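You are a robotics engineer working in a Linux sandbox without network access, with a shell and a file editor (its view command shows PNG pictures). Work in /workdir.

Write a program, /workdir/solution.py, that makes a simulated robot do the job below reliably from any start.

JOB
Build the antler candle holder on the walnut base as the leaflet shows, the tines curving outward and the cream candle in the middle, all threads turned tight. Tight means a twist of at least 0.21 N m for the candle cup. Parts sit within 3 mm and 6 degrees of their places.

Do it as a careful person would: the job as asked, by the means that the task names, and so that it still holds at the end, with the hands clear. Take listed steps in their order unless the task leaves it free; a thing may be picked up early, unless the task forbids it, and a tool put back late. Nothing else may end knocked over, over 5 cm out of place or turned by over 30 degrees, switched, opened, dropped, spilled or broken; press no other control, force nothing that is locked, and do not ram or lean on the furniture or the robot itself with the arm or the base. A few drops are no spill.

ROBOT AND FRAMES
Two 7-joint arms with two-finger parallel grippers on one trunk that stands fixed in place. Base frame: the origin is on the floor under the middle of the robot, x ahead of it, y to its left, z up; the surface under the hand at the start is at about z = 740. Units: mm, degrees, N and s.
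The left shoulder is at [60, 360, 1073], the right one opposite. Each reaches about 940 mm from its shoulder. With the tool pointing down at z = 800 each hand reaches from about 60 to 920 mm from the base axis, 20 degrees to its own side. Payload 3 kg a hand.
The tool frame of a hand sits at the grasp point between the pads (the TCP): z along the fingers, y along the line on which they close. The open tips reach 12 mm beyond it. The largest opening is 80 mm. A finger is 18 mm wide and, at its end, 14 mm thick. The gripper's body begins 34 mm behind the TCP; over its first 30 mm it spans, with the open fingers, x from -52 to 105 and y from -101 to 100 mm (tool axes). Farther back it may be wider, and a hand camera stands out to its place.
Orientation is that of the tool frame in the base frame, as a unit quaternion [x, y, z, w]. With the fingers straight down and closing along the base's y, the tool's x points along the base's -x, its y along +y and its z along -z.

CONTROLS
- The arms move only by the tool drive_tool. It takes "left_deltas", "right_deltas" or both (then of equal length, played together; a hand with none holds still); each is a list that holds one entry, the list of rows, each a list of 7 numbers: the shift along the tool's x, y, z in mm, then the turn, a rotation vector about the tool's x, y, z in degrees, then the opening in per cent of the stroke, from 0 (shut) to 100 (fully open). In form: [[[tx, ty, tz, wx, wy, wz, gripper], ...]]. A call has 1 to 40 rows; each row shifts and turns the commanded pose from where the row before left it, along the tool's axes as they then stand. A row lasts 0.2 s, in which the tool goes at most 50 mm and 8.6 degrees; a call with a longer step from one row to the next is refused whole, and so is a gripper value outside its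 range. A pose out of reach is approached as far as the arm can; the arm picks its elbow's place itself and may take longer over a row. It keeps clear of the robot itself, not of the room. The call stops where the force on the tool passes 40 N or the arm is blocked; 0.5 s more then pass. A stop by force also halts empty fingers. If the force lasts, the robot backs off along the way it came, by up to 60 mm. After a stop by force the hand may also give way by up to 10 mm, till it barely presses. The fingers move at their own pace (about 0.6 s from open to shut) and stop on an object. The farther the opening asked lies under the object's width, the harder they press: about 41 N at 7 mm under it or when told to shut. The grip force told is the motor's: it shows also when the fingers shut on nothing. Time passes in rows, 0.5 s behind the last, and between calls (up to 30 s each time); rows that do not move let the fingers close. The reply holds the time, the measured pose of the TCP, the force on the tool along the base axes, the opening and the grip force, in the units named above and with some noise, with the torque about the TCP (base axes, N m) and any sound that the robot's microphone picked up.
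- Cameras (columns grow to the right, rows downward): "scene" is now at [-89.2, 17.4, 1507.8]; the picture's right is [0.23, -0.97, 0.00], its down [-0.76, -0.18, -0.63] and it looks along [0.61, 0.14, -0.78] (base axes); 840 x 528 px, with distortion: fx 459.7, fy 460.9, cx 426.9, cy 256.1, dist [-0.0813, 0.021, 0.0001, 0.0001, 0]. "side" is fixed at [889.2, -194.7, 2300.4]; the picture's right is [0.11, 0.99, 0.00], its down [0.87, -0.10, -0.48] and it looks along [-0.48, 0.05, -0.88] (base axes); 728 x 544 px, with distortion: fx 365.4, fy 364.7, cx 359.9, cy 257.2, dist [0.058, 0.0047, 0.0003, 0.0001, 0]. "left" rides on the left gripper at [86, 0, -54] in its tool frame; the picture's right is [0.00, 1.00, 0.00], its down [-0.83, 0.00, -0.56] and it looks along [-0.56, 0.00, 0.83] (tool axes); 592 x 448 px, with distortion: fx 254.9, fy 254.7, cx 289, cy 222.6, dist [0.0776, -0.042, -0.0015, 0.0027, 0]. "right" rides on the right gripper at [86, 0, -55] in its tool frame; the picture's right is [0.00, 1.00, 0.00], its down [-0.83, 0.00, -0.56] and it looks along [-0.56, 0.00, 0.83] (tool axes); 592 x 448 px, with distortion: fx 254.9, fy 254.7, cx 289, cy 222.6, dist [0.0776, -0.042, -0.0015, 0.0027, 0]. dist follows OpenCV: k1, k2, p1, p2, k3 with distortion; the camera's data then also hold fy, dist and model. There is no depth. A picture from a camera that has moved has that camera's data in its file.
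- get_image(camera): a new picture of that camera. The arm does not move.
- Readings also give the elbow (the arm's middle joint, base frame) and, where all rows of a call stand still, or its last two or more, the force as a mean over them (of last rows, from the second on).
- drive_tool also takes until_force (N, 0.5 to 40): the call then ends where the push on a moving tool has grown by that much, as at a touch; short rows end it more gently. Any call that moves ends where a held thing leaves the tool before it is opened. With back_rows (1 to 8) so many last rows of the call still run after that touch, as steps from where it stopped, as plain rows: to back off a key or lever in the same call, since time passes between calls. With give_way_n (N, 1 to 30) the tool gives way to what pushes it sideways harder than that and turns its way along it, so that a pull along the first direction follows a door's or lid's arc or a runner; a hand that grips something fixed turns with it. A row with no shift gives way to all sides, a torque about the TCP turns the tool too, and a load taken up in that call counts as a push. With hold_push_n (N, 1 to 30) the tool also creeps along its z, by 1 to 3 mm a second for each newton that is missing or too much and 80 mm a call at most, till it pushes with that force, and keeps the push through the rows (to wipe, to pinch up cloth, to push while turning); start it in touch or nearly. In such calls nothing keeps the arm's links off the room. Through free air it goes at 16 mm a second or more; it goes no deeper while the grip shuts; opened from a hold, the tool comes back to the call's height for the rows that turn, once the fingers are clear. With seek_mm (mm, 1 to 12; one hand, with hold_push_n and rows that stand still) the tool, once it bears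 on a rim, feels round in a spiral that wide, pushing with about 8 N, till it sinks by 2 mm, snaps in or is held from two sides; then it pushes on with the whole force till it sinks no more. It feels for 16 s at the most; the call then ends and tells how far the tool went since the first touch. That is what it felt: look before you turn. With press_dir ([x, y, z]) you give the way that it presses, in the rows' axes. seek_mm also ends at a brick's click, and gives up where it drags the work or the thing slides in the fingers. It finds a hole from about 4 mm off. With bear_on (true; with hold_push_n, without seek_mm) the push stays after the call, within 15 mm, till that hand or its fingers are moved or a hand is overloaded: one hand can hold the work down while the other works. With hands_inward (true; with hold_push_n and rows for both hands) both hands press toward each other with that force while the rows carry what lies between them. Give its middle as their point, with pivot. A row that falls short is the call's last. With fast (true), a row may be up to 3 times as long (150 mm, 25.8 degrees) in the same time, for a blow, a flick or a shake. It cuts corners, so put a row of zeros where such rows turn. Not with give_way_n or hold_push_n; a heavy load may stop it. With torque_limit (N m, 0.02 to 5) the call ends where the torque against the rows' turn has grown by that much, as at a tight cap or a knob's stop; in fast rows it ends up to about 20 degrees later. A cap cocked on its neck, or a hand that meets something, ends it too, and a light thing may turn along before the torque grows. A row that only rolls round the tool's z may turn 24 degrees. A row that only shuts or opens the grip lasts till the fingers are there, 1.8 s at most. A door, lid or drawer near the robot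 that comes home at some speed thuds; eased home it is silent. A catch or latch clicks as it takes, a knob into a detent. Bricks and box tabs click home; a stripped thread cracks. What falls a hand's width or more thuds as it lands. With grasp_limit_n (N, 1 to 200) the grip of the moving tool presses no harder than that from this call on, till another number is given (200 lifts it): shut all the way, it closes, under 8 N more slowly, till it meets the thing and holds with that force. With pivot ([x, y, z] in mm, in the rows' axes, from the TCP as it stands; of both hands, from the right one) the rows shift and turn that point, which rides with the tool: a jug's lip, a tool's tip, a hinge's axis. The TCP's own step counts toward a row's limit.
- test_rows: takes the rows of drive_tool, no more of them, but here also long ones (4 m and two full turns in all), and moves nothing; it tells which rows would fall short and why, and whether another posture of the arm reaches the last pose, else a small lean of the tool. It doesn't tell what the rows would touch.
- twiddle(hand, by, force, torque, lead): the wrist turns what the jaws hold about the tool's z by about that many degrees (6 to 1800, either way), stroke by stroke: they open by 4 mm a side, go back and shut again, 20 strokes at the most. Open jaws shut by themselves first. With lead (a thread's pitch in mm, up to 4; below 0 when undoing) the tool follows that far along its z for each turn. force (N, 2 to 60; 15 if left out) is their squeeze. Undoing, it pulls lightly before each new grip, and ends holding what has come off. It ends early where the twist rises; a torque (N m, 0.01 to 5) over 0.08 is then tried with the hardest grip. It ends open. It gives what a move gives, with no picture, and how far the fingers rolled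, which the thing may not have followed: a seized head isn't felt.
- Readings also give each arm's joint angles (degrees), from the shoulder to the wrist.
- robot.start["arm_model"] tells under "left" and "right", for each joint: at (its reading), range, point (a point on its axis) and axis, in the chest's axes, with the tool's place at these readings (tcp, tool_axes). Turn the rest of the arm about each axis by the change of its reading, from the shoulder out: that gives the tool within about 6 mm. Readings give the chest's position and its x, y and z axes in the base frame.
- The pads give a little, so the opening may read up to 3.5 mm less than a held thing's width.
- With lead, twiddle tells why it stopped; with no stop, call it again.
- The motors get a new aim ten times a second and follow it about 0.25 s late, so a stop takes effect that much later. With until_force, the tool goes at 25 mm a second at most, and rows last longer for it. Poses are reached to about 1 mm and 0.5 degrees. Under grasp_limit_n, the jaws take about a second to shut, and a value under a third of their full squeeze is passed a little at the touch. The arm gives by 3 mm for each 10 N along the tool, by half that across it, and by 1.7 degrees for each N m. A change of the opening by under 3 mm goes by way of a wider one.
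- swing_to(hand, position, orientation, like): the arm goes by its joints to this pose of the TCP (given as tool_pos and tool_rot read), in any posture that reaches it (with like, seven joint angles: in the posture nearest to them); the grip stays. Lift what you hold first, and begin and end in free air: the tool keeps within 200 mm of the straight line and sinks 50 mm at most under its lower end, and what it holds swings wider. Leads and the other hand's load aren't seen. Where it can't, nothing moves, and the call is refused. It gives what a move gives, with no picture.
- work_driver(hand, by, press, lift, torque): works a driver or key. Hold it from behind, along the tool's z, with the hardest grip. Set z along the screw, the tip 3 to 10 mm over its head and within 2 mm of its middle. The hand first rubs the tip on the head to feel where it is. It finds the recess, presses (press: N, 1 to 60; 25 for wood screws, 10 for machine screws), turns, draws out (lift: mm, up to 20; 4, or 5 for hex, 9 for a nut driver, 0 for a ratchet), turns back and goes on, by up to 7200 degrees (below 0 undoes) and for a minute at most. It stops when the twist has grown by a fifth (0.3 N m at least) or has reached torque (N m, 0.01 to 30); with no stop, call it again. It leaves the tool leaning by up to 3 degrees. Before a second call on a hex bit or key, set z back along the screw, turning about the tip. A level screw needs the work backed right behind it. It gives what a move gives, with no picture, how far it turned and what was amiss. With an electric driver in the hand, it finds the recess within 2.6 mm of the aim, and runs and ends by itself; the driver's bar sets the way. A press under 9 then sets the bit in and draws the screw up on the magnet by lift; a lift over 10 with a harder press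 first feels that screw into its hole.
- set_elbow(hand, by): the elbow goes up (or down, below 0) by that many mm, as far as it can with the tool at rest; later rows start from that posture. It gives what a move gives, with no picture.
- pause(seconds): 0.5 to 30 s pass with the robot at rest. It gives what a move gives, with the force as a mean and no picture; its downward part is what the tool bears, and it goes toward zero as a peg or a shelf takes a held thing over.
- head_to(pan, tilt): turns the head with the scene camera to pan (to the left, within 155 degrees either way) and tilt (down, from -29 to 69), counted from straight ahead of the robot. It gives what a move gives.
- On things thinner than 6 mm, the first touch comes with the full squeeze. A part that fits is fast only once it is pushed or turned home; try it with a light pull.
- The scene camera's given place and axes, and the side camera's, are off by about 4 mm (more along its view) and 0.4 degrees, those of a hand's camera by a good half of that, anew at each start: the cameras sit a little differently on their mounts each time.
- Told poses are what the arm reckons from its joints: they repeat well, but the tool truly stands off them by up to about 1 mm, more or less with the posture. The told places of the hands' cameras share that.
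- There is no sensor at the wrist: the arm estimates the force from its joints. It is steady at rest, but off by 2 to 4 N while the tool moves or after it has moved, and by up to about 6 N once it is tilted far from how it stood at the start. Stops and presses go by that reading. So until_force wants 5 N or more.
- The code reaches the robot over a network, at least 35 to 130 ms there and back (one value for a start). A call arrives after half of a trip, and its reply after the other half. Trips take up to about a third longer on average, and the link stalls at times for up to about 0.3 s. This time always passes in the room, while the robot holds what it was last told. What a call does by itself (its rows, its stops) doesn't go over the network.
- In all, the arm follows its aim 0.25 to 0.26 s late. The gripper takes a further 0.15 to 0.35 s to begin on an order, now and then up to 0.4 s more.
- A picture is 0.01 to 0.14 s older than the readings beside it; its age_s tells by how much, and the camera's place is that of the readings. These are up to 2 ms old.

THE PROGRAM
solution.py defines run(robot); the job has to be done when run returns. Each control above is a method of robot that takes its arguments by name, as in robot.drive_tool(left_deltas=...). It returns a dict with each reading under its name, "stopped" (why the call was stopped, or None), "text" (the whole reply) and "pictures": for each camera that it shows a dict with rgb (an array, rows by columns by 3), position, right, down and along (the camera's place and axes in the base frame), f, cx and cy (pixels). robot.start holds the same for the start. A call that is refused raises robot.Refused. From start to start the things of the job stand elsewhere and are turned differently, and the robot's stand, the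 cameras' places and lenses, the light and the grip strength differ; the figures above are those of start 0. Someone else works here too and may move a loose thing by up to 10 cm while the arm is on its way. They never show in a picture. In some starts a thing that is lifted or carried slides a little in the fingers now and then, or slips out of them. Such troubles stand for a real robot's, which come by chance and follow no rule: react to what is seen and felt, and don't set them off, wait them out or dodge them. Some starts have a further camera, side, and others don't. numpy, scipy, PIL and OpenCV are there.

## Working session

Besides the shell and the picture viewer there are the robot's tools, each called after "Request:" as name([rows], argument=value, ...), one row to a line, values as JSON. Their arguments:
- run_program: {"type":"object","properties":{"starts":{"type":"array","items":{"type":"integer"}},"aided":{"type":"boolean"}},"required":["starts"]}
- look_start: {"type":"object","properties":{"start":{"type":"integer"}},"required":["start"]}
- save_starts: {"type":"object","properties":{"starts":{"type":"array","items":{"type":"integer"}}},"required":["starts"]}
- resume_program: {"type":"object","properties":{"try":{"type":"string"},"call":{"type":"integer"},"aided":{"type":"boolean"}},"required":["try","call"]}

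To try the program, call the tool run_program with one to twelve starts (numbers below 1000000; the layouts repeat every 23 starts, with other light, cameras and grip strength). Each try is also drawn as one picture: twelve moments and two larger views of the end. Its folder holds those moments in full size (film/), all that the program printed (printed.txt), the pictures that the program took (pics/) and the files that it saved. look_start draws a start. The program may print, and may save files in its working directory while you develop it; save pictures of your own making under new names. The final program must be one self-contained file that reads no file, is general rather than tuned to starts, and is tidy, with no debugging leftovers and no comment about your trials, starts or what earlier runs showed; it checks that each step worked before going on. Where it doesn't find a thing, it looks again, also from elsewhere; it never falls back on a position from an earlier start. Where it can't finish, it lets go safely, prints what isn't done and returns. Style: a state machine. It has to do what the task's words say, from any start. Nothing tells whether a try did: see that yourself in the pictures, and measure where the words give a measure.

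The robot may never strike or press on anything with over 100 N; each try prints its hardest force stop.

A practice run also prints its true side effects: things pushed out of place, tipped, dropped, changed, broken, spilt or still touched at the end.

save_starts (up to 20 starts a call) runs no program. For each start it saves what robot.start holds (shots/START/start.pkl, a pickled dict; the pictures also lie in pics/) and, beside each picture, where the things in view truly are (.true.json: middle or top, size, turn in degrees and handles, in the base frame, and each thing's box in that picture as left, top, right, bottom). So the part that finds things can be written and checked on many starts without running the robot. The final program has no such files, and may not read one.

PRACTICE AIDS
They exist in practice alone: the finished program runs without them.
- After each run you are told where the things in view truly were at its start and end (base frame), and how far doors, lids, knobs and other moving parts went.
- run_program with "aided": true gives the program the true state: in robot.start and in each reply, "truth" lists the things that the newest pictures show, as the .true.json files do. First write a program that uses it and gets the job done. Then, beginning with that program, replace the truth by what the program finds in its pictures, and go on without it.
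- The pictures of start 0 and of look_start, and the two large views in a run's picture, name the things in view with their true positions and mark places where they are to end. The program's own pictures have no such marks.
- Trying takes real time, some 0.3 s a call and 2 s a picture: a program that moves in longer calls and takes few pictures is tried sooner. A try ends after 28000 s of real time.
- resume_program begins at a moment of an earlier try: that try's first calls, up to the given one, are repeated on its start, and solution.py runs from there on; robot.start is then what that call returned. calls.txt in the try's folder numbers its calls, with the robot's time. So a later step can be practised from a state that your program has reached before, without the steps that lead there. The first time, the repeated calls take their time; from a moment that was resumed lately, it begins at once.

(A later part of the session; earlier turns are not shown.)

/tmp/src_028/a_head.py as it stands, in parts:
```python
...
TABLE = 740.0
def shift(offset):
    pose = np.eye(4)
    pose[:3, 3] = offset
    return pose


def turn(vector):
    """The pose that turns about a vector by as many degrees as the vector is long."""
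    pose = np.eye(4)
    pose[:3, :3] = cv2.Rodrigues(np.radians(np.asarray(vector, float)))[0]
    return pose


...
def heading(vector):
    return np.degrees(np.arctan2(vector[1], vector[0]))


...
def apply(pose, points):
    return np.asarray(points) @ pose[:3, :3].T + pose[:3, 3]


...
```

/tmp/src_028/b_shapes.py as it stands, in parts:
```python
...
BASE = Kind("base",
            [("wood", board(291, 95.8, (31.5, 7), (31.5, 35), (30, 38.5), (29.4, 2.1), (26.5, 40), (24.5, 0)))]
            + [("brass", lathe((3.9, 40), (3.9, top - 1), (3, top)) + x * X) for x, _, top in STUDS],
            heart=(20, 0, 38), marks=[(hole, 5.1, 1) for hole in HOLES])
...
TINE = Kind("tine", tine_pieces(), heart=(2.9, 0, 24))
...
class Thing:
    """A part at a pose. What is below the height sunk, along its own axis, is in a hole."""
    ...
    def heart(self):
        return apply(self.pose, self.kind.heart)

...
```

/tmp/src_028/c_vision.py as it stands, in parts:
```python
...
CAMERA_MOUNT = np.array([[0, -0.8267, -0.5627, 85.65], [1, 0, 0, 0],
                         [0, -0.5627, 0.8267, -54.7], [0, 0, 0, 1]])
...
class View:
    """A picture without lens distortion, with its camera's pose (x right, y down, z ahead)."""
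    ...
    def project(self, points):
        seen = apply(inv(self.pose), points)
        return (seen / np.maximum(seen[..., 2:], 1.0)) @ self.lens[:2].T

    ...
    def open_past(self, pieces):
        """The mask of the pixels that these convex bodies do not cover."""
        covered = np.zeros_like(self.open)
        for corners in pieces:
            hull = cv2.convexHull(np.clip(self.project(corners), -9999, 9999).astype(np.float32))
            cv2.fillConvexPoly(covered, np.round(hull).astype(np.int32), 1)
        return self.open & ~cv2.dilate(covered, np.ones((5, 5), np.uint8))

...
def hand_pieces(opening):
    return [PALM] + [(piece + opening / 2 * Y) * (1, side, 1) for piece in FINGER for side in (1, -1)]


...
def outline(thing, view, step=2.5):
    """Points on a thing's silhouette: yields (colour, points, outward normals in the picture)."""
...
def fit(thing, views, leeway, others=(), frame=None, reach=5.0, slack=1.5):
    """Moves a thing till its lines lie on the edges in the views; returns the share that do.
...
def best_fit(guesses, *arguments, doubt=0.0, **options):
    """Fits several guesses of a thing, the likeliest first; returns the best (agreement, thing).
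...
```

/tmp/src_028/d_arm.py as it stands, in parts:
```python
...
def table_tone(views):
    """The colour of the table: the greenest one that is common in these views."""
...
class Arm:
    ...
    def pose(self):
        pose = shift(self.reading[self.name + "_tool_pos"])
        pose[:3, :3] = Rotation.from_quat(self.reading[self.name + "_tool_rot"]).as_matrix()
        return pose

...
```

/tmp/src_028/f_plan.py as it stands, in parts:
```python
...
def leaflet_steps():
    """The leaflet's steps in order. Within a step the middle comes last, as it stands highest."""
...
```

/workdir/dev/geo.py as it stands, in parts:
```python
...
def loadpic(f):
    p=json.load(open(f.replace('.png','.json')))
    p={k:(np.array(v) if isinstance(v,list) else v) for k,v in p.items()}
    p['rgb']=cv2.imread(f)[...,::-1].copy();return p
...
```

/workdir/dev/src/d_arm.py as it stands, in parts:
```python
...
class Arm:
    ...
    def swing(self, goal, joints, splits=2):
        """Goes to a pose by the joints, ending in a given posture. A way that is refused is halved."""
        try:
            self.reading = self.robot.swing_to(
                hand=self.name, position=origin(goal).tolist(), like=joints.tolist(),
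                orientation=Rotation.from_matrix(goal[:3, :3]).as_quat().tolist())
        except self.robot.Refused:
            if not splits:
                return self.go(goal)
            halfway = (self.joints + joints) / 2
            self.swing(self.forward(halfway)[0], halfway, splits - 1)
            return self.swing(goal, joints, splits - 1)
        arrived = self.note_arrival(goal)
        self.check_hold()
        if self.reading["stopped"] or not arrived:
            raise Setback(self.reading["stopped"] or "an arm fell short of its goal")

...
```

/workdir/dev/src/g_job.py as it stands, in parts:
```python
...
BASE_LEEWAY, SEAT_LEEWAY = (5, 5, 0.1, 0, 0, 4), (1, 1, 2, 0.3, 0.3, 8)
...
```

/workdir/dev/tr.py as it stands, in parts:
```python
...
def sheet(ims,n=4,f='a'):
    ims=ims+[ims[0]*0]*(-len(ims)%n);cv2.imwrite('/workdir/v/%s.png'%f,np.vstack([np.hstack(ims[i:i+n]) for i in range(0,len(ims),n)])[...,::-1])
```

View /workdir/v/a.png

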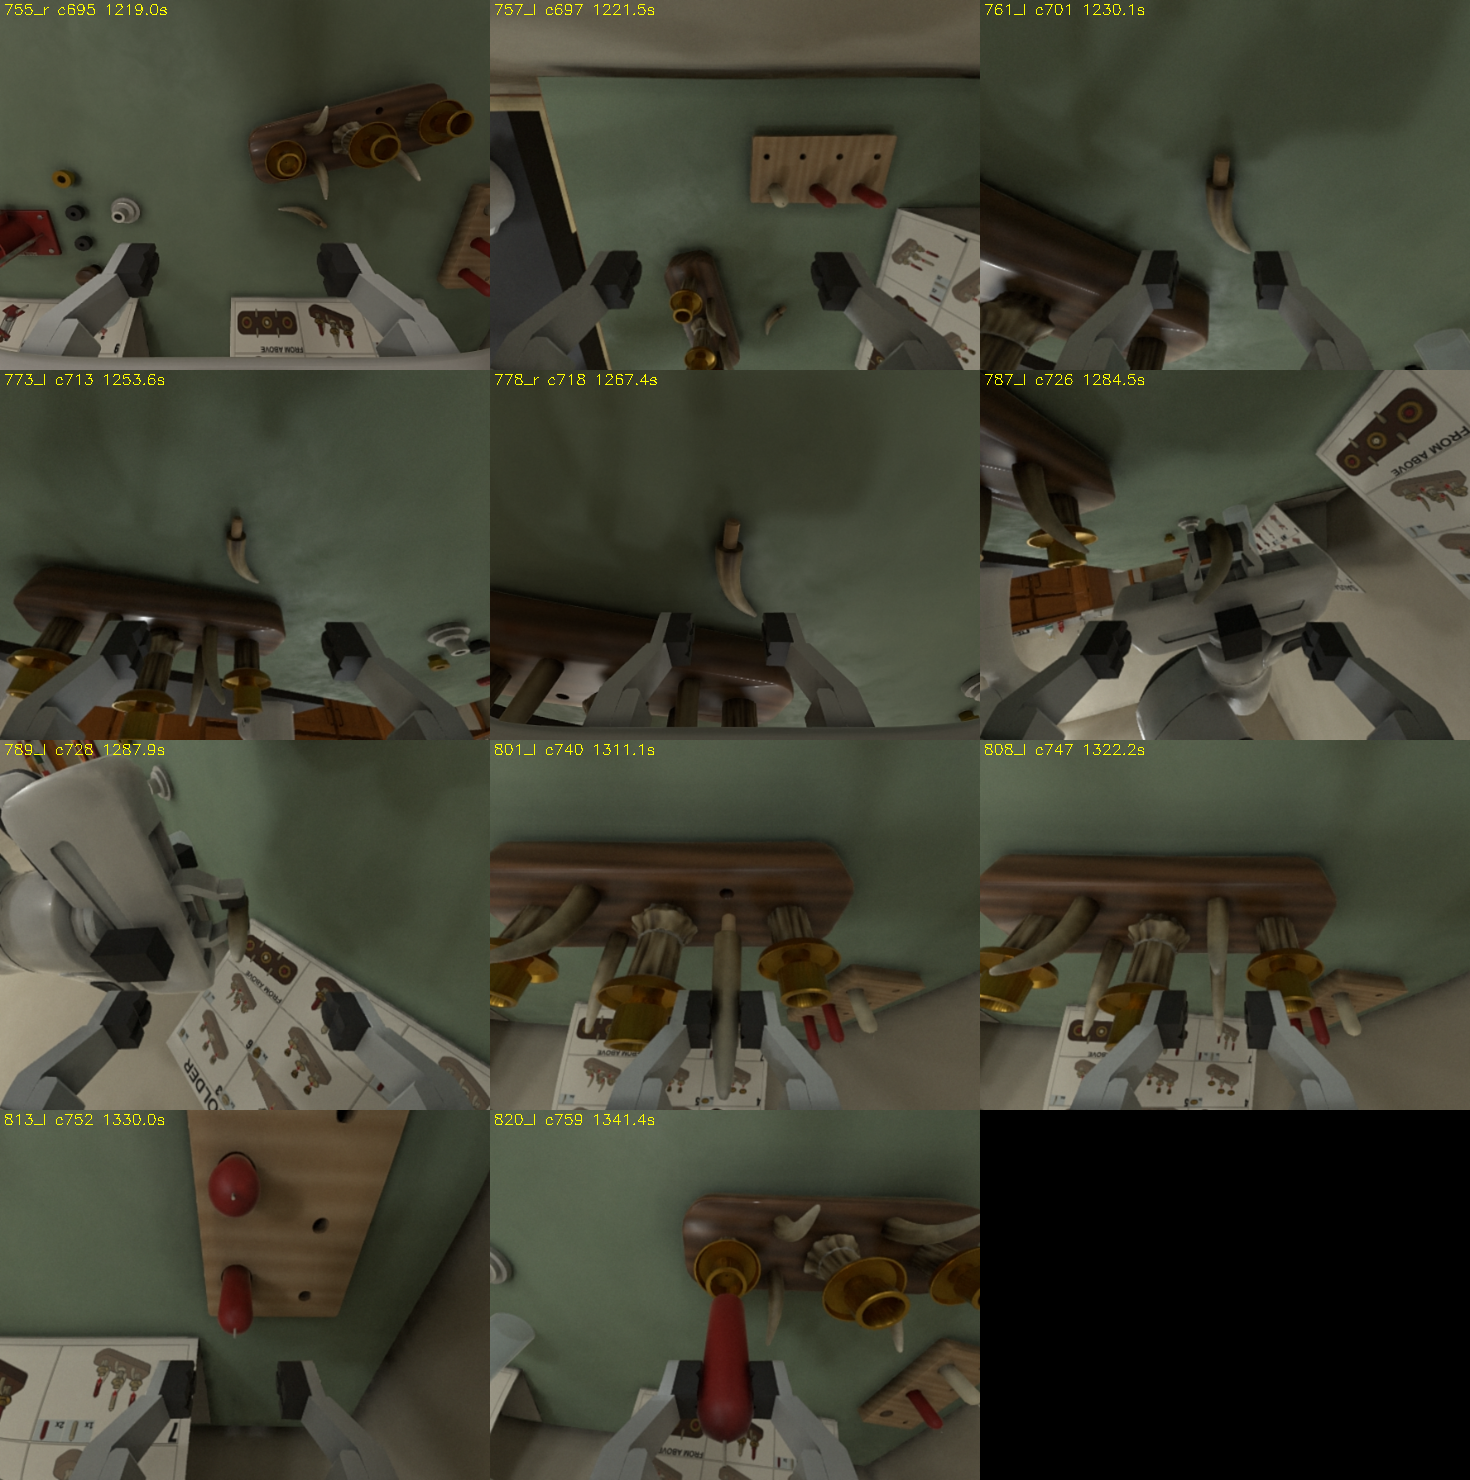

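```bash
cd /workdir/dev; cat src/f_plan.py
```

```text
# ----------------------------------------------------------------------------- planning

LOOK_BACK = 55.0
TIP_CLEARANCE, TIGHT_PLAY = 1.5, 7.0
LEANS = (0, 15, -15, 30, -28, 45, -42, 58)
GRIP_HEIGHTS = {CROWN: [17, 23], SLEEVE: [25], PAN: [10], CUP: [26], RED: [60], CREAM: [60],
                TINE: [11, 24, 38, 52, -9]}
MOST_SKEW = {CROWN: 15, SLEEVE: 26, PAN: 3, CUP: 16, RED: 7, CREAM: 7, TINE: 72}
TAKE_HEIGHT = 50.0
# The tilts at which a part comes to rest, from how far off it settles there, and what that costs.
RESTING_TILTS = {TINE: [(90, 90, 0), (-90, 90, 0)],
                 PAN: [(0, 88, 0), (180, 60, 100)],
                 CROWN: [(0, 45, 0), (180, 45, 0)],
                 **dict.fromkeys((SLEEVE, CUP, RED, CREAM), [(0, 10, 0), (90, 30, 14), (-90, 30, 14), (180, 20, 40)])}


@dataclass(eq=False)
class Seat:
    """Where a part ends, in the walnut base's frame, and how far it slides in to get there."""

    kind: Kind
    pose: np.ndarray
    depth: float


@dataclass
class Mounting:
    """A part that is being put in its seat.

    place is its pose in the walnut base's frame, hold the tool's pose in the part's, and width what
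    the jaws read on it. doubts counts the returns to the seat since it was last felt there.
    """

    place: np.ndarray
    hold: np.ndarray
    width: float
    askew: float = 0.0
    turned: float = 0.0
    doubts: int = 0
    felt_again: bool = False

    @property
    def opening(self):
        return min(OPEN, self.width + 14)


def leaflet_steps():
    """The leaflet's steps in order. Within a step the middle comes last, as it stands highest."""
    def on_studs(kinds, height, depth):
        return [Seat(kind, shift(stud + (height - STUDS[0, 2]) * Z), depth) for kind, stud in zip(kinds, STUDS)]

    return ([Seat(CROWN, shift(40 * Z), 73)] + on_studs([SLEEVE] * 3, 40, 47)
            + on_studs([PAN] * 3, 74, 13) + on_studs([CUP] * 3, 76.5, 10.5)
            + [Seat(TINE, shift(hole) @ turn(90 * np.sign(hole[1]) * Z), PEG_LENGTH) for hole in HOLES]
            + on_studs([RED, RED, CREAM], 90.5, 18))


@dataclass(eq=False)
class Grasp:
    """A way to take a thing.

    hold is the tool's pose in the thing's frame, width what the jaws will read, play how much
    wider than needed they come, and short how far the TCP stays off the thing's axis.
    """

    thing: Thing
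    hold: np.ndarray
    width: float
    play: float = 16.0
    short: tuple = (0.0, 0.0, 0.0)

    @property
    def back(self):
        """The way from the grasp to the pose that the hand looks and comes from."""
        _, across, ahead = (self.thing.pose @ self.hold)[:3, :3].T
        return LOOK_BACK * unit(Z - across[2] * across - 0.5 * ahead)

    def opening(self):
        """How wide the jaws are as they come down round the thing."""
        own = apply(inv(self.hold), self.thing.kind.cloud) + self.short
        back = self.back @ (self.thing.pose @ self.hold)[:3, :3]
        own = np.vstack([own - share * back for share in (0, 0.1, 0.2)])
        between = own[(abs(own[:, 0]) < 11) & (own[:, 2] < 12)]
        return max(self.width, 2 * abs(between[:, 1]).max(initial=0)) + self.play

    @property
    def pose(self):
        """The tool's pose, raised as far as the fingertips need to clear the table."""
        pose = self.thing.pose @ self.hold @ shift(np.negative(self.short))
        tips = apply(pose, hand_corners(round(self.opening))[:16 * len(FINGER_BOXES)])
        return shift(max(0, TABLE + TIP_CLEARANCE - tips[:, 2].min()) * Z) @ pose

    @property
    def stations(self):
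        pose, back = self.pose, self.back
        return [(shift(share * back) @ pose, self.opening) for share in (0, 1, 0.3, 0.6)] + [(pose, self.width)]

    def squared(self, tool):
        """The thing as it will lie once the jaws of a tool at this pose have lined it up."""
        middle, across = origin(self.thing.pose @ self.hold), tool[:3, 1]
        axis = self.thing.axis
        if self.thing.kind is TINE:
            axis = (self.thing.pose @ tine_section(origin(self.hold)[2])[0])[:3, 2]
        return self.thing.moved(shift((origin(tool) - middle) @ across * across)
                                @ about(middle, tip_over(axis, axis - axis @ across * across)))

    @property
    def flaw(self):
        """The cost of a thing that lies off the pads' middle; infinite if it can't be gripped."""
        pose = self.pose
        x, y, z = origin(inv(pose) @ self.thing.pose @ self.hold)
        if (abs(x) > 7 or abs(y) > 3 or z > 9 or self.opening > OPEN
                or gap_to(BODY_BOXES, pose, self.thing.cloud, 2.0) < 2):
            return np.inf
        cost = 0.6 * max(0, abs(x) - 3) + 0.8 * max(0, z - 5)
        if self.thing.kind is TINE:
            ends = apply(inv(pose) @ self.thing.pose, TINE.corners)[:, 0]
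            return cost if min(ends.max(), -ends.min()) > 20 * abs(self.hold[2, 1]) - 2 else np.inf
        return cost + min(resting_leans(self.thing.kind, self.hold[2, :3]), default=[np.inf])[0]


@dataclass(eq=False)
class Nudge:
    """A way to push a thing along a vector with a fingertip; it is planned like a grasp."""

    thing: Thing
    start: np.ndarray
    opening: float
    way: np.ndarray

    @property
    def pose(self):
        """The tool's pose before the push; start has it counted from the thing's heart."""
        return shift(self.thing.heart * (1, 1, 0)) @ self.start

    @property
    def back(self):
        return LOOK_BACK * unit(Z - 0.5 * self.start[:3, 2])

    @property
    def stations(self):
        offsets = [0 * Z, self.back, self.back / 2, self.way + self.back,
                   *np.linspace(self.way, 0 * Z, int(norm(self.way) / 15) + 1, endpoint=False)]
        return ((shift(offset) @ self.pose, self.opening) for offset in offsets)

    @property
    def flaw(self):
        """Infinite if the hand would come down on the thing."""
        boxes = hand_boxes(self.opening) if self.opening else BODY_BOXES
        return 0.0 if gap_to(boxes, self.pose, self.thing.cloud, 1.0) > 0 else np.inf


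def sections(thing, heights=None):
    """Yields (cost, pose, width) for the cross-sections at which a thing may be gripped."""
    if thing.kind in (PAN, CROWN) and thing.fallen:
        heights = [thing.kind.height / 2]
    for rank, height in enumerate(heights or GRIP_HEIGHTS[thing.kind]):
        section, radius = tine_section(height) if thing.kind is TINE else (shift(height * Z), thing.kind.width / 2)
        yield 0.4 * rank ** 2, thing.pose @ section, 2 * radius


def plain_grasps(thing, heights=None, leans=LEANS):
    """Yields (cost, grasp) for the ways to close level jaws squarely across a thing's axis."""
    for cost, section, width in sections(thing, heights):
        axis = section[:3, 2]
        for yaw in range(0, 360, 15) if abs(axis[2]) > 0.99 else heading(axis) + np.array([0, 180]):
            for lean, play in itertools.product(leans, (16, 8)):
                pose = shift(origin(section)) @ turn(yaw * Z) @ DOWN @ turn(lean * Y)
                yield cost + 0.1 * abs(lean) + (16 - play) / 4, Grasp(thing, inv(thing.pose) @ pose, width, play)


@functools.cache
def slanted_tools():
    """Orientations of the tool of any yaw that lean and tilt sideways as well, evenly spread."""
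    shares = (np.arange(40000)[:, None] * (0.819173, 0.671044, 0.549700)) % 1
    tools = np.tile(np.eye(4), (len(shares), 1, 1))
    tools[:, :3, :3] = Rotation.from_euler("ZXY", shares * (360, 76, 104) - (0, 38, 41), degrees=True).as_matrix()
    return DOWN @ tools


def cramped_grasps(thing, world):
    """Yields (cost, grasp) for grasps with the jaws askew or just the fingertips, for tight spots."""
    tools, clear = slanted_tools(), world.sieve(thing)
    shorts = np.resize([(0, 0, 0), (0, 0, 6), (4, 0, 3), (-4, 0, 3), (0, 0, 3)], (len(tools), 3))
    for cost, section, width in sections(thing):
        skews = np.degrees(np.arcsin(abs(tools[:, :3, 1] @ section[:3, 2]).clip(0, 1))) / MOST_SKEW[thing.kind]
        costs = cost + 3 + 10 * (1 + tools[:, 2, 2]) + 14 * skews ** 2
        poses = shift(origin(section) + 2 * Z) @ tools
        poses[:, :3, 3] -= np.einsum("nij,nj->ni", tools[:, :3, :3], shorts)
        place = inv(thing.pose) @ shift(origin(section))
        for i in itertools.islice((i for i in clear(poses) if skews[i] < 1), 1000):
            yield costs[i], Grasp(thing, place @ tools[i], width, TIGHT_PLAY, shorts[i])


def tightness(thing, low_room, high_room):
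    """A rough measure of how much room and reach a hand lacks for the best plain grasp of a thing."""
    lacks = []
    for _, section, width in itertools.islice(sections(thing), 4):
        axis, middle = section[:3, 2], origin(section)
        across = ring(1, 0) if abs(axis[2]) > 0.9 else unit(np.cross(axis, Z))[None]
        sides = np.stack([across, -across])
        fingers = (14 - low_room(middle + (width / 2 + 12) * sides)).clip(0).max(0)
        body = (40 - high_room(middle + np.vstack([40 * sides, 85 * sides]))).clip(0).max(0)
        beyond = norm((middle - SHOULDERS)[:, :2], axis=1).min() - 720
        lacks.append((2 * fingers + body).min() + 0.4 * max(0, beyond))
    return min(lacks)


def pushed(thing, handle, direction, room):
    """Yields (way, thing) as a point of a thing is pushed on, till it jams or has turned far."""
    points, turned = thing.cloud[::9], 0.0
    least = np.minimum(room(points), 0)

    def motion(step):
        return shift((*step[:2], 0)) @ about(handle, turn(step[2] * Z))

    def misses(step):
        moved = apply(motion(step), points)
        return np.r_[0.02 * (moved - points).ravel(), step[:2] - 10 * direction[:2],
                     np.minimum(room(moved) - least, 0)]

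    for length in range(10, 130, 10):
        step = least_squares(misses, np.zeros(3), ftol=1e-3).x
        turned += step[2]
        if step[:2] @ direction[:2] < 7 or abs(turned) > 45 or room(handle) < 8:
            return
        thing, points, handle = thing.moved(motion(step)), apply(motion(step), points), apply(motion(step), handle)
        yield length * direction, thing


def handles(thing):
    """Yields (point, direction, floor) for the places at which fingertips can push a thing.

    A pan is taken along from its middle, with the fingertips inside its rim.
    """
    cloud = thing.cloud * (1, 1, 0)
    for direction in ring(1, 0):
        if thing.kind is PAN and thing.axis[2] > 0:
            yield origin(thing.pose) * (1, 1, 0), direction, FLOORS[PAN]
            continue
        sideways = np.cross(Z, direction)
        beside = (cloud - cloud.mean(0)) @ sideways
        for offset in np.arange(beside.min() + 5, beside.max(), 12) if thing.kind is TINE else [0]:
            lane = cloud[abs(beside - offset) < 13]
            point = lane[np.argmin(lane @ direction)]
            if angle(cloud[norm(cloud - point, axis=1) < 14].mean(0) - point, direction) < 50:
                yield point + (offset - (point - cloud.mean(0)) @ sideways) * sideways, direction, 0.0


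@functools.cache
def tiptoes(opening):
    """The slanted tools with their lowest fingertip just over the origin, and points of their fingertips."""
    tools = slanted_tools()
    if opening:
        tools = tools[abs(tools[:, 2, 1]) > 0.25]
    corners = hand_corners(opening)[:16 * len(FINGER_BOXES)]
    ends = corners[corners[:, 2] > 0]
    points = np.vstack([corners] + [ends - back * Z for back in range(2, 19, 2)]) @ tools[:, :3, :3].swapaxes(1, 2)
    lowest = points[..., 2:].min(1, keepdims=True)
    toes = np.mean(points * (1, 1, 0), 1, where=points[..., 2:] < lowest + 5.5, keepdims=True)
    toes += (lowest - TIP_CLEARANCE) * Z
    tools = tools.copy()
    tools[:, :3, 3] = -toes[:, 0]
    fits = (tools[:, 2, :3] @ BODY_EDGES.T).min(1) + tools[:, 2, 3] > 3
    return tools[fits], np.float32(points - toes)[fits]


def pushers(thing, handle, way, floor, clear):
    """Yields (cost, nudge) for the ways to push along a vector with a fingertip behind a handle."""
    top = thing.cloud[:, 2].max() - TABLE
    if thing.kind is TINE:
        top = 0.7 * (thing.cloud[norm((thing.cloud - handle)[:, :2], axis=1) < 16, 2].max() - TABLE)
    for opening in (0, OPEN):
        tools, points = tiptoes(opening)
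        leads = np.max(points @ np.float32(unit(way)), 1, where=points[..., 2] < top - floor, initial=0)
        poses = shift(handle + (TABLE + floor) * Z) @ tools
        poses[:, :3, 3] -= np.outer(np.minimum(0, leads - 17) if floor else leads + 1.5, unit(way))
        kept = clear(poses)
        for i in kept[clear(shift(way) @ poses[kept])][:700]:
            yield (8 * (1 + tools[i, 2, 2]) + 0.3 * leads[i] + opening / 30,
                   Nudge(thing, shift(thing.heart * (-1, -1, 0)) @ poses[i], opening, way))


def nudges(thing, world):
    """Yields lists of (cost, nudge), one for each push that leaves a thing in a better place; the best first."""
    rooms, clear = (world.room(thing), world.room(thing, 42.0)), world.sieve(thing)
    before, pushes = tightness(thing, *rooms), []
    for handle, direction, floor in handles(thing):
        if rooms[0](handle - 12 * direction) > 9:
            safe = itertools.takewhile(lambda end: end[1].heart[1] < max(world.edge - 30, thing.heart[1] - 1),
                                       pushed(thing, handle, direction, rooms[0]))
            ends = sorted((tightness(end, *rooms) + 0.1 * norm(way), norm(way)) for way, end in safe)
            pushes += [(lack, handle, (length + 3) * direction, floor)
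                       for lack, length in ends[:4:3] if lack < before - 3]
    for _, *push in sorted(pushes, key=lambda push: push[0]):
        yield list(pushers(thing, *push, clear))


def tine_takes(tine):
    """Yields (cost, grasp) for the ways to take a tine from its tip, so that its peg is free."""
    section, radius = tine_section(TAKE_HEIGHT)
    for slant, spin in itertools.product((26, 16, 6), (0, 180)):
        hold = shift(origin(section)) @ turn(slant * Y) @ turn(spin * Z) @ DOWN
        yield 0.1 * (26 - slant), Grasp(tine, hold, 2 * radius + 1, 14)


def mounting_grasps(thing):
    """The grasps with which a thing can go straight to its seat."""
    if thing.axis[2] < 0.9:
        return []
    return tine_takes(thing) if thing.kind is TINE else plain_grasps(thing, leans=[0])


def offering_grasps(thing):
    """The grasps with which a lying tine can be held out to the other hand, tip first."""
    if thing.kind is not TINE or abs(thing.axis[2]) > 0.4:
        return []
    return [(cost, grasp) for cost, grasp in plain_grasps(thing, GRIP_HEIGHTS[TINE][:1], [0])
            if grasp.pose[:3, 0] @ thing.axis < 0]


def resting_leans(kind, axis):
    """Yields (cost, lean) for the leans of the tool at which a part with this axis in it can be let go."""
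    for tilt, leeway, cost in RESTING_TILTS[kind]:
        best = wrap(heading((-axis[2], axis[0])) + tilt)
        for lean in {min(max(best, -back), most) for back, most in ((60, 80), (45, 70), (36, 60), (28, 45), (28, 30))}:
            if abs(best - lean) <= leeway:
                yield cost + 0.4 * abs(best - lean) + 0.5 * max(0, -40 - lean, lean - 58), lean


def resting_poses(held):
    """Yields (cost, thing) for the ways to leave a held part over the origin, nearly as it rests."""
    for cost, lean in resting_leans(held.kind, held.axis):
        for rest in laid(held.kind, DOWN @ turn(lean * Y) @ held.pose, range(0, 360, 30)):
            lift = max(0, TABLE + 7 - apply(rest.pose @ inv(held.pose), BODY_EDGES)[:, 2].min())
            yield cost + lift, rest.moved(shift(lift * Z))


def mounting_poses(seat, base, held):
    """Yields (cost, pose) for the tool's poses that put a held part in its seat."""
    for yaw in [0] if held.kind is TINE else range(0, 360, 15):
        pose = base.pose @ seat.pose @ turn(yaw * Z) @ inv(held.pose)
        yield 3 * abs(pose[:3, 0] @ base.pose[:3, 0]), pose


def drop_height(seat, held):
    """How far over its seat a part has to be let go, lest the stud meet the palm."""
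    return max(0.0, seat.depth - origin(held.pose)[2] - 29)


def mounting_stations(seat, held, pose, opening):
    return [(shift(height * Z) @ pose, opening) for height in (drop_height(seat, held), seat.depth + 25)]


def overhead(x, y, yaw=0.0, height=370.0):
    """The tool's pose that puts the hand's camera over a place, looking steeply down."""
    tool = turn(yaw * Z) @ turn(15 * Y) @ DOWN
    return shift((x, y, TABLE + height) - apply(tool, origin(CAMERA_MOUNT))) @ tool


def facing(point, distance, yaw, lean):
    """The tool's pose from which the hand's camera looks straight at a point."""
    tool = turn(yaw * Z) @ DOWN @ turn(lean * Y)
    return shift(point - apply(tool @ CAMERA_MOUNT, distance * Z)) @ tool
```

```bash
cd /workdir/dev; sed -n 1,150p src/d_arm.py; sed -n 300,484p src/d_arm.py
```

```text
# ----------------------------------------------------------------------------- the arms

OPEN, LIGHT_GRIP, SLIDE_ROOM = 80.0, 8.0, 10.0
SHOULDERS = np.array([(60, 360, 1073), (60, -360, 1073.0)])
UPPER_ARM, FOREARM, FOREARM_KINK = 326.6, 392.8, 12.1
WRIST_BACK, WRIST_ASIDE = 207.0, 88.0
LONGEST_STRETCH, LEAST_SPARE_ROLL, ELBOW_ROOM = 715.0, 18.0, 195.0
SIDESTEPS = -np.array([(0, 0, 0), (0, 70, 0), (80, 0, 0), (0, 120, 0), (110, 70, 0), (100, 25, 0),
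                       (170, 0, 0), (200, 110, 0)])
LIMB_RADII = np.array([48, 50, 50, 52, 55, 60, 50, 70])
# Boxes round the hand in the tool frame. A finger's are counted from its pad.
BODY_BOXES = np.array([[(-21, -88, -70), (21, 88, -34)], [(-16, -100, -70), (16, 100, -41)],
                       [(-32, -102, -105), (32, 102, -70)], [(-52, -18, -82), (-21, 18, -46)],
                       [(70, -14, -83), (95, 14, -46)], [(95, -14, -83), (109, 14, -60)],
                       [(21, -8, -95), (70, 8, -62)], [(0, -75, -150), (75, 75, -105)],
                       [(-45, -45, -160), (45, 45, -105)]], float)
FINGER_BOXES = np.array([[(-9, 0, -7), (9, 14, 12)], [(-9, 8, -15), (9, 21, -7)],
                         [(-10, 12, -34), (10, 26.5, -15)]], float)


class Setback(Exception):
    """A step did not go as planned."""


class Posture(NamedTuple):
    """How an arm stands: shoulder to wrist, the wrist's angles and the centres of LIMB_RADII."""

    stretch: float
    bend: float
    roll: float
    spare_roll: float
    swivel: float
    limbs: np.ndarray


def hand_boxes(opening):
    finger = FINGER_BOXES + opening / 2 * Y
    return np.vstack([finger, np.sort(finger * (1, -1, 1), 1), BODY_BOXES])


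@functools.cache
def hand_corners(opening):
    return np.vstack([box(*corners.T) for corners in hand_boxes(opening)])


def gap_to(boxes, pose, points, most=20.0):
    """The distance from boxes that ride on a pose to the nearest of the points, up to most."""
    own = apply(inv(pose), points)
    own = own[own[:, 2] < boxes[:, 1, 2].max() + most]
    own = own[((own > boxes[:, 0].min(0) - most) & (own < boxes[:, 1].max(0) + most)).all(1)]
    for low, high in boxes:
        near = own[own[:, 2] < high[2] + most]
        most = norm(near - near.clip(low, high), axis=1).min(initial=most)
    return most


@functools.cache
def hand_cloud(opening):
    return np.vstack([skin(box(*corners.T), 8.0) for corners in hand_boxes(opening)])


def edge_points(boxes):
    """Points along the edges of boxes, the corners first."""
    pairs = [pair for corners in boxes for pair in itertools.combinations(box(*corners.T), 2)
             if np.count_nonzero(pair[0] - pair[1]) == 1]
    return np.vstack([box(*corners.T) for corners in boxes]
                     + [np.linspace(a, b, int(norm(b - a) / 30) + 2)[1:-1] for a, b in pairs])


BODY_EDGES = edge_points(BODY_BOXES)
BALL = unit(skin(box(*[(-1, 1)] * 3), 0.5))


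def table_tone(views):
    """The colour of the table: the greenest one that is common in these views."""
    places = grid(np.arange(300, 800, 8.0), np.arange(-300, 500, 8.0), TABLE)
    tones = np.vstack([view.read(view.tone, pixels)[view.read(view.open, pixels) > 0, :2]
                       for view in views for pixels in [view.project(places)]])
    tone = np.median(tones[tones[:, 0] <= np.percentile(tones[:, 0], 30)], 0)
    for _ in range(5):
        tone = np.median(tones[norm(tones - tone, axis=1) < 0.08], 0)
    return tone


def drive(rows, **options):
    """Plays rows, given for each arm, together; returns why the robot stopped early, if it did."""
    length = max(map(len, rows.values()))
    rows = {arm: own + [arm.row()] * (length - len(own)) for arm, own in rows.items()}
    for first in range(0, length, 40):
        deltas = {arm.name + "_deltas": [own[first:first + 40]] for arm, own in rows.items()}
        reading = next(iter(rows)).robot.drive_tool(**deltas, **options)
        for arm in rows:
            arm.reading = reading
        if reading["stopped"]:
            return reading["stopped"]
    return None


def go_together(paths):
    """Takes each arm through its list of poses in free air."""
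    stopped = drive({arm: arm.rows_through(path) for arm, path in paths.items()})
    arrived = [arm.note_arrival(path[-1]) for arm, path in paths.items()]
    for arm in paths:
        arm.check_hold()
    if stopped or not all(arrived):
        raise Setback(stopped or "an arm fell short of its goal")


class Arm:
    """One arm with its gripper and its camera."""

    def __init__(self, robot, name):
        self.robot, self.name, self.reading = robot, name, robot.start
        self.model = model = robot.start["arm_model"][name]
        self.chest = shift(robot.start["chest position"])
        self.shoulder = apply(self.chest, model["point"][1])
        self.roll_sign = np.sign(np.dot(model["axis"][6], model["tool_axes"][2]))
        self.roll_range = np.sort(self.roll_sign * np.array(model["range"][6]))
        self.aim = self.pose
        self.way_out = None
        self.opening = OPEN
        self.held = None
        self.held_width = 0.0
        self.camera_offsets = []
        self.mount, self.table_tone = CAMERA_MOUNT, np.zeros(2)

    @property
    def pose(self):
        pose = shift(self.reading[self.name + "_tool_pos"])
        pose[:3, :3] = Rotation.from_quat(self.reading[self.name + "_tool_rot"]).as_matrix()
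        return pose

    @property
    def width(self):
        return self.reading[self.name + "_gripper_width"]

    @property
    def joints(self):
        return np.array(self.reading[self.name + "_joint angles"])

    @property
    def roll(self):
        return self.roll_sign * self.joints[6]

    @property
    def load(self):
        """The held part in the base frame; held has it in the tool frame."""
        return self.held.moved(self.pose)
        return norm(way) - gone

    def press(self, force):
        """Pushes along the tool with a force, which stays on after it."""
        drive({self: [self.row()] * 3}, hold_push_n=force)
        self.aim = self.pose

    def roll_by(self, degrees, lead=0.0, pace=24.0, **options):
        """Rolls about the tool's axis, going along it by lead for each full turn."""
        count = max(1, int(np.ceil(abs(degrees) / pace)))
        step = shift(lead * degrees / 360 / count * Z) @ turn(0.9999 * degrees / count * Z)
        stopped = drive({self: [self.row(step)] * count}, **options)
        self.aim = self.pose
        return stopped

    def expect_width(self, width, opening):
        """Checks that the jaws are on a thing of this width. If they only pinch its edge, they let go."""
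        if abs(self.width - width) > 4:
            if self.width > 2.5:
                self.jaws(opening)
            raise Setback("what is to be turned is not between the jaws")

    def spin(self, width, degrees, lead):
        """Grips a nut lightly, runs it along its thread and lets go."""
        opening = self.opening
        self.jaws(0.0, grasp_limit_n=LIGHT_GRIP)
        self.expect_width(width, opening)
        self.roll_by(degrees, lead)
        self.expect_width(width, opening)
        self.jaws(opening)

    def tighten(self, width, torque):
        """Grips a nut hard, bears down, turns slowly and lets go; tells whether the twist got this high."""
        opening = self.opening
        self.jaws(0.0, grasp_limit_n=200)
        self.expect_width(width, opening)
        self.press(6.0)
        stopped = self.roll_by(26, pace=1.0, torque_limit=torque)
        self.jaws(opening)
        return "torque" in (stopped or "")

    def jaws(self, opening, **options):
        self.opening = opening
        drive({self: [self.row()]}, **options)

    def grip(self, thing, width, gently=False):
        """Shuts the jaws on a thing of some width and checks that they stopped on it."""
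        wide = self.opening
        if gently:
            self.jaws(0.0, grasp_limit_n=LIGHT_GRIP - 1)
        self.jaws(0.0, grasp_limit_n=200)
        if not 0.7 * width - 2 < self.width < wide - 2:
            self.jaws(wide)
            raise Setback(f"the jaws did not shut on the {thing.kind.name}")
        self.held, self.held_width = Thing(thing.kind, inv(self.pose) @ thing.pose), width

    def let_go(self, opening):
        self.held = None
        self.jaws(opening)

    def snapshot(self):
        """A picture of the hand's camera, with the pose of the tool that it was taken at."""
        view = View(self.robot.get_image(camera=self.name)["pictures"][self.name])
        tool = view.pose @ inv(CAMERA_MOUNT)
        self.camera_offsets.append(origin(tool) - origin(self.pose))
        view.tool = shift(-np.median(self.camera_offsets, 0)) @ tool
        view.opening = self.width
        return view

    def calibrate(self, snapshots):
        """Learns where the camera sits and how it sees the table from snapshots with open jaws."""
        self.mount = shift(mount_error(snapshots, OPEN)) @ CAMERA_MOUNT
        self.table_tone = table_tone(snapshots)

    def develop(self, view):
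        """Applies the calibration to a snapshot and masks the fingers."""
        view.pose = view.tool @ self.mount
        view.tone[..., :2] -= self.table_tone
        pieces = hand_pieces(view.opening)
        if self.held:
            pieces = [np.maximum(piece, (2, -np.inf, -np.inf)) for piece in pieces]
        view.open = view.open_past([apply(view.tool, piece) for piece in pieces])
        return view

    def look(self):
        return self.develop(self.snapshot())


class Obstacles:
    """What one arm has to keep clear of: points, the table and the walls at its left and back."""

    def __init__(self, arm, points, walls):
        self.arm, self.points, self.walls = arm, points, walls
        self.tree = cKDTree(points, balanced_tree=False)
        self.elbow_limit = walls[1] - ELBOW_ROOM

    def gap(self, pose, opening, carrying=False):
        """The room left round the hand and forearm at a pose, up to 20 mm."""
        corners = apply(pose, hand_corners(round(opening)))
        if (corners[:, 2].min() < TABLE + 0.9 or corners[-8 * len(BODY_BOXES):, 2].min() < TABLE + 3
                or (corners[:, :2] > self.walls).any()):
            return 0.0
        limbs = self.arm.posture(pose).limbs
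        limb_room = np.minimum((self.walls - limbs[:, :2]).min(1),
                               self.tree.query(limbs, distance_upper_bound=95)[0])
        gap = min((self.walls - corners[:, :2]).min(), (limb_room - LIMB_RADII).min(), 20.0)
        if gap <= 0:
            return 0.0
        boxes = hand_boxes(opening)
        if carrying and self.arm.held:
            cloud = self.arm.held.cloud
            boxes = np.vstack([boxes, [[cloud.min(0), cloud.max(0) + SLIDE_ROOM * Z]]])
            corners = np.vstack([corners, apply(pose, box(*boxes[-1].T))])
        near = self.points
        for axis in (2, 1, 0):
            low, high = corners[:, axis].min() - gap, corners[:, axis].max() + gap
            near = near[(near[:, axis] > low) & (near[:, axis] < high)]
        return gap_to(boxes, pose, near, gap)

    def cost(self, stations):
        """The cost of passing through stations, each a pose and an opening; infinite if it can't."""
        strain, gap = 0.0, 12.0
        for pose, opening in stations:
            strain = max(strain, self.arm.strain(pose))
            if strain == np.inf or (gap := min(gap, self.gap(pose, opening))) < 1.5:
                return np.inf
        return strain + 0.12 * (12 - gap) ** 2

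    def straight_is_free(self, start, goal, room):
        poses = self.arm.between(start, goal, 25.0, 12.0)[1:-1]
        return all(self.gap(pose, self.arm.opening, True) >= room for pose in poses)

    def swing_is_free(self, start, goal, room):
        """Whether the arm can go from some joint angles straight to others."""
        arm = self.arm
        if (abs(goal - np.transpose(arm.model["range"])).min() < 4
                or (goal != goal.clip(*np.transpose(arm.model["range"]))).any()):
            return False
        way = [arm.forward(joints) for joints in np.linspace(start, goal, int(norm(goal - start) / 6) + 4)]
        widest = max(self.elbow_limit + 25, way[0][1][1] + 1)
        lowest = min(way[0][0][2, 3], way[-1][0][2, 3]) - 40
        return all(elbow[1] < widest and tool[2, 3] > lowest and self.gap(tool, arm.opening, True) >= room
                   for tool, elbow, _ in way)

    def exits(self, pose, height, room):
        """Yields the ways from a pose to one that has room and is at least this high, as lists of poses."""
        least = min(0.67 * room, self.gap(pose, self.arm.opening, True) - 1)
        for step in SIDESTEPS + max(0, height - pose[2, 3]) * Z:
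            end, corner = shift(step) @ pose, shift(step * (1, 0, 1)) @ pose
            if self.gap(end, self.arm.opening, True) >= room and self.arm.posture(end).stretch < LONGEST_STRETCH:
                for way in ([pose, end], [pose, corner, end])[:1 + bool(step[1])]:
                    if all(self.straight_is_free(a, b, least) for a, b in zip(way, way[1:])):
                        yield way
                        break

    def route(self, goal, room):
        """The lowest way to a goal that has some room: straight out, by the joints, and straight in.

        Returns the poses of the way out, those of the way in and the joint angles at the first of
        these, which are None if only a straight way is free. Returns None if there is no way.
        """
        arm, start = self.arm, self.arm.aim
        level, pairs = max(start[2, 3], goal[2, 3]), []
        for height in (TABLE, *(level + np.array([-60, 0, 30, 60, 100, 140, 190, 250]))):
            outs, ins = ([(way, arm.joints_for(way[-1], self.elbow_limit, pose is start))
                          for way in itertools.islice(self.exits(pose, height, room), 4)] for pose in (start, goal))
            for (out, first), (into, last) in itertools.product(outs, ins):
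                if self.swing_is_free(first, last, room - 2):
                    return out, into[::-1], last
                pairs.append((out, into[::-1], None))
        return next((pair for pair in pairs if self.straight_is_free(pair[0][-1], pair[1][0], room)), None)


def cheapest(options, extra, patience=80):
    """Of (cost, option) pairs, one that costs little with extra(option) added, and that cost."""
    best, least = None, np.inf
    for cost, option in sorted(options, key=lambda pair: pair[0]):
        patience -= best is not None
        if cost + 1 >= least or (patience < 0 and cost + 6 >= least):
            break
        total = cost + extra(option)
        if total < least:
            best, least = option, total
    return best, least
```

```bash
cd /workdir/dev; cat > w8.py <<'E'
from tr import *
f='/workdir/runs/028_start163/pics/'
def view(n):
    v=View(loadpic(f+n+'.png'));v.tool=v.pose@inv(CAMERA_MOUNT);v.open=v.open_past([apply(v.tool,p) for p in hand_pieces(80)]);return v
tone={h:table_tone([view(n) for n in N]) for h,N in (('left',['744_left','747_left']),('right',['745_right','755_right']))}
ims=[]
for n in ['684_right','739_left','744_left','755_right','773_left','801_left','808_left','820_left']:
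    v=view(n);v.tone[...,:2]-=tone[n[4:]]
    base=Thing(BASE,shift((471,86,TABLE))@turn(-76*Z));S=leaflet_steps()
    built=lambda:[Thing(s.kind,base.pose@s.pose,0.) for s in S[:14]]
    a=fit(base,[v],BASE_LEEWAY,built(),reach=10.)
    t=min([t for t in built() if t.kind is TINE],key=lambda t:norm(t.heart[:2]-(521,45)))
    o=[x for x in built() if norm(x.heart-t.heart)>1]+[base]
    g,s=best_fit([Thing(TINE,t.pose@turn(y*Z),0.) for y in (0,8,-8,16,-16,26,-26)],[v],SEAT_LEEWAY,o,frame=t.pose)
    print(n,round(a,2),round(g,2),round(heading((inv(t.pose)@s.pose)[:3,0])))
    h=70;u=v.project(t.heart+15*Z).round().astype(int)
    im=np.pad((v.rgb*1.6).clip(0,255).astype(np.uint8),((200,200),(200,200),(0,0)))
    c=cv2.resize(im[u[1]+200-h:u[1]+200+h,u[0]+200-h:u[0]+200+h],(350,350));z=175/h
    for _,p,_ in outline(t,v,4):
        for q in (v.project(p)-u+h+.5)*z: cv2.circle(c,tuple(int(x) for x in q),1,(0,255,255),-1)
    ims.append(c)
sheet(ims)
E
python w8.py
```

```text
684_right 0.78 0.87 -24
739_left 0.71 0.47 -22
744_left 0.93 0.6 -26
755_right 0.79 0.84 -24
773_left 0.62 0.25 6
801_left 0.63 0.08 -35
808_left 0.62 0.41 -33
820_left 0.73 0.67 -24
```

View /workdir/v/a.png

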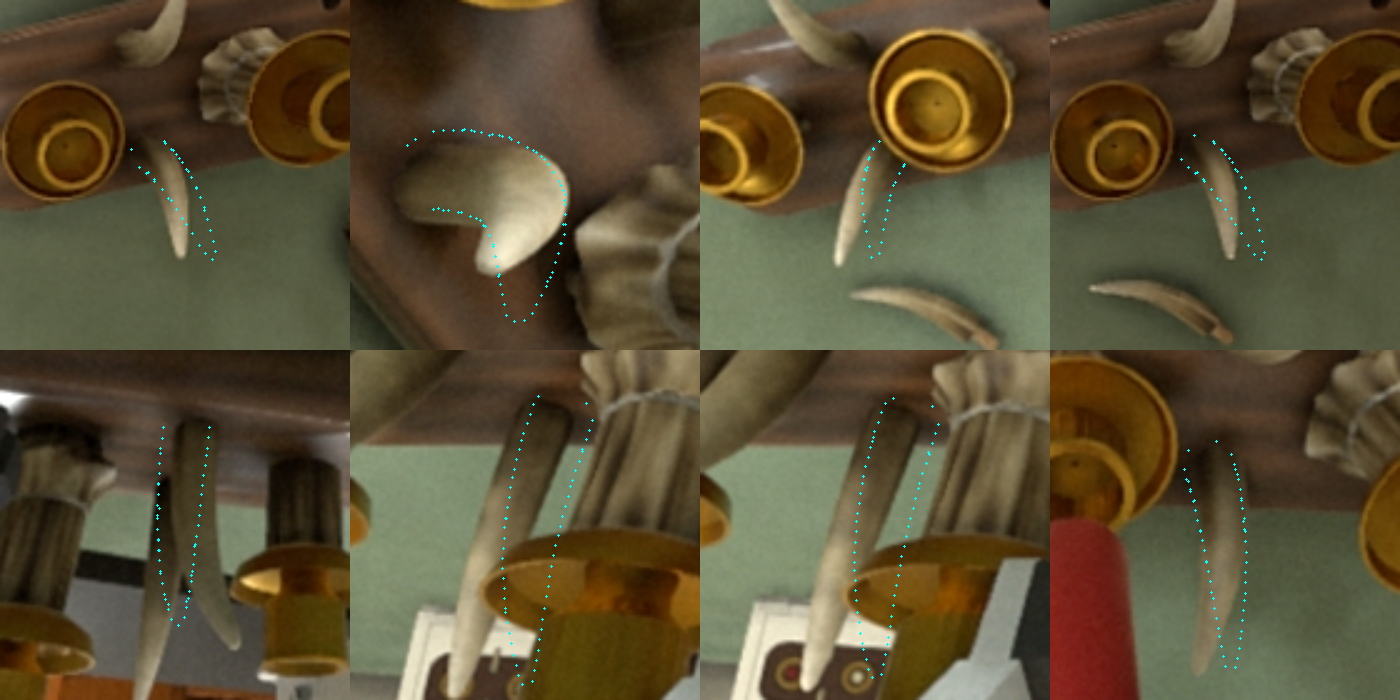

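```bash
cd /workdir/dev; sed -i "s/for n in \['684_right'.*/for n in sys.argv[1:]:/" w8.py; python w8.py 471_left 500_left 514_left 523_left 539_left 552_left 567_left 673_left; sed -n 413,470p ../runs/028_start163/calls.txt | sed 's/ s / /; s/drive_tool/d/;s/swing_to/SW/;s/get_image/PIC/' | tr '\n' ';'
```

```text
471_left 0.54 0.45 3
500_left 0.1 0.69 -2
514_left 0.67 0.34 -17
523_left 0.67 0.61 -22
539_left 0.95 0.12 0
552_left 0.11 0.77 -1
567_left 0.56 0.62 -15
673_left 0.92 0.65 -25
413 732.1 PIC;414 733.9 d;415 734.9 d;416 735.9 d;417 740.2 d;418 741.9 d;419 743.1 d;420 744.5 d;421 744.5 PIC;422 748.0 d;423 751.5 SW;424 753.3 d;425 754.5 d;426 754.6 PIC;427 756.1 d;428 758.5 d;429 759.5 d;430 761.1 d;431 763.8 d;432 769.8 d;433 771.0 d;434 772.6 d;435 774.3 d;436 775.9 d;437 776.1 PIC;438 779.3 SW;439 780.3 d;440 784.0 SW;441 784.1 PIC;442 785.6 d;443 788.0 d;444 789.2 d;445 790.8 d;446 797.3 SW;447 801.7 SW;448 801.8 PIC;449 805.2 SW;450 805.3 PIC;451 807.9 d;452 809.3 d;453 811.7 d;454 813.0 d;455 814.2 d;456 815.8 d;457 819.0 SW;458 820.6 d;459 823.9 d;460 828.6 SW;461 830.6 d;462 830.7 PIC;463 832.6 d;464 833.6 d;465 834.6 d;466 838.5 d;467 839.9 d;468 841.6 d;469 843.0 d;470 843.1 PIC;
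```

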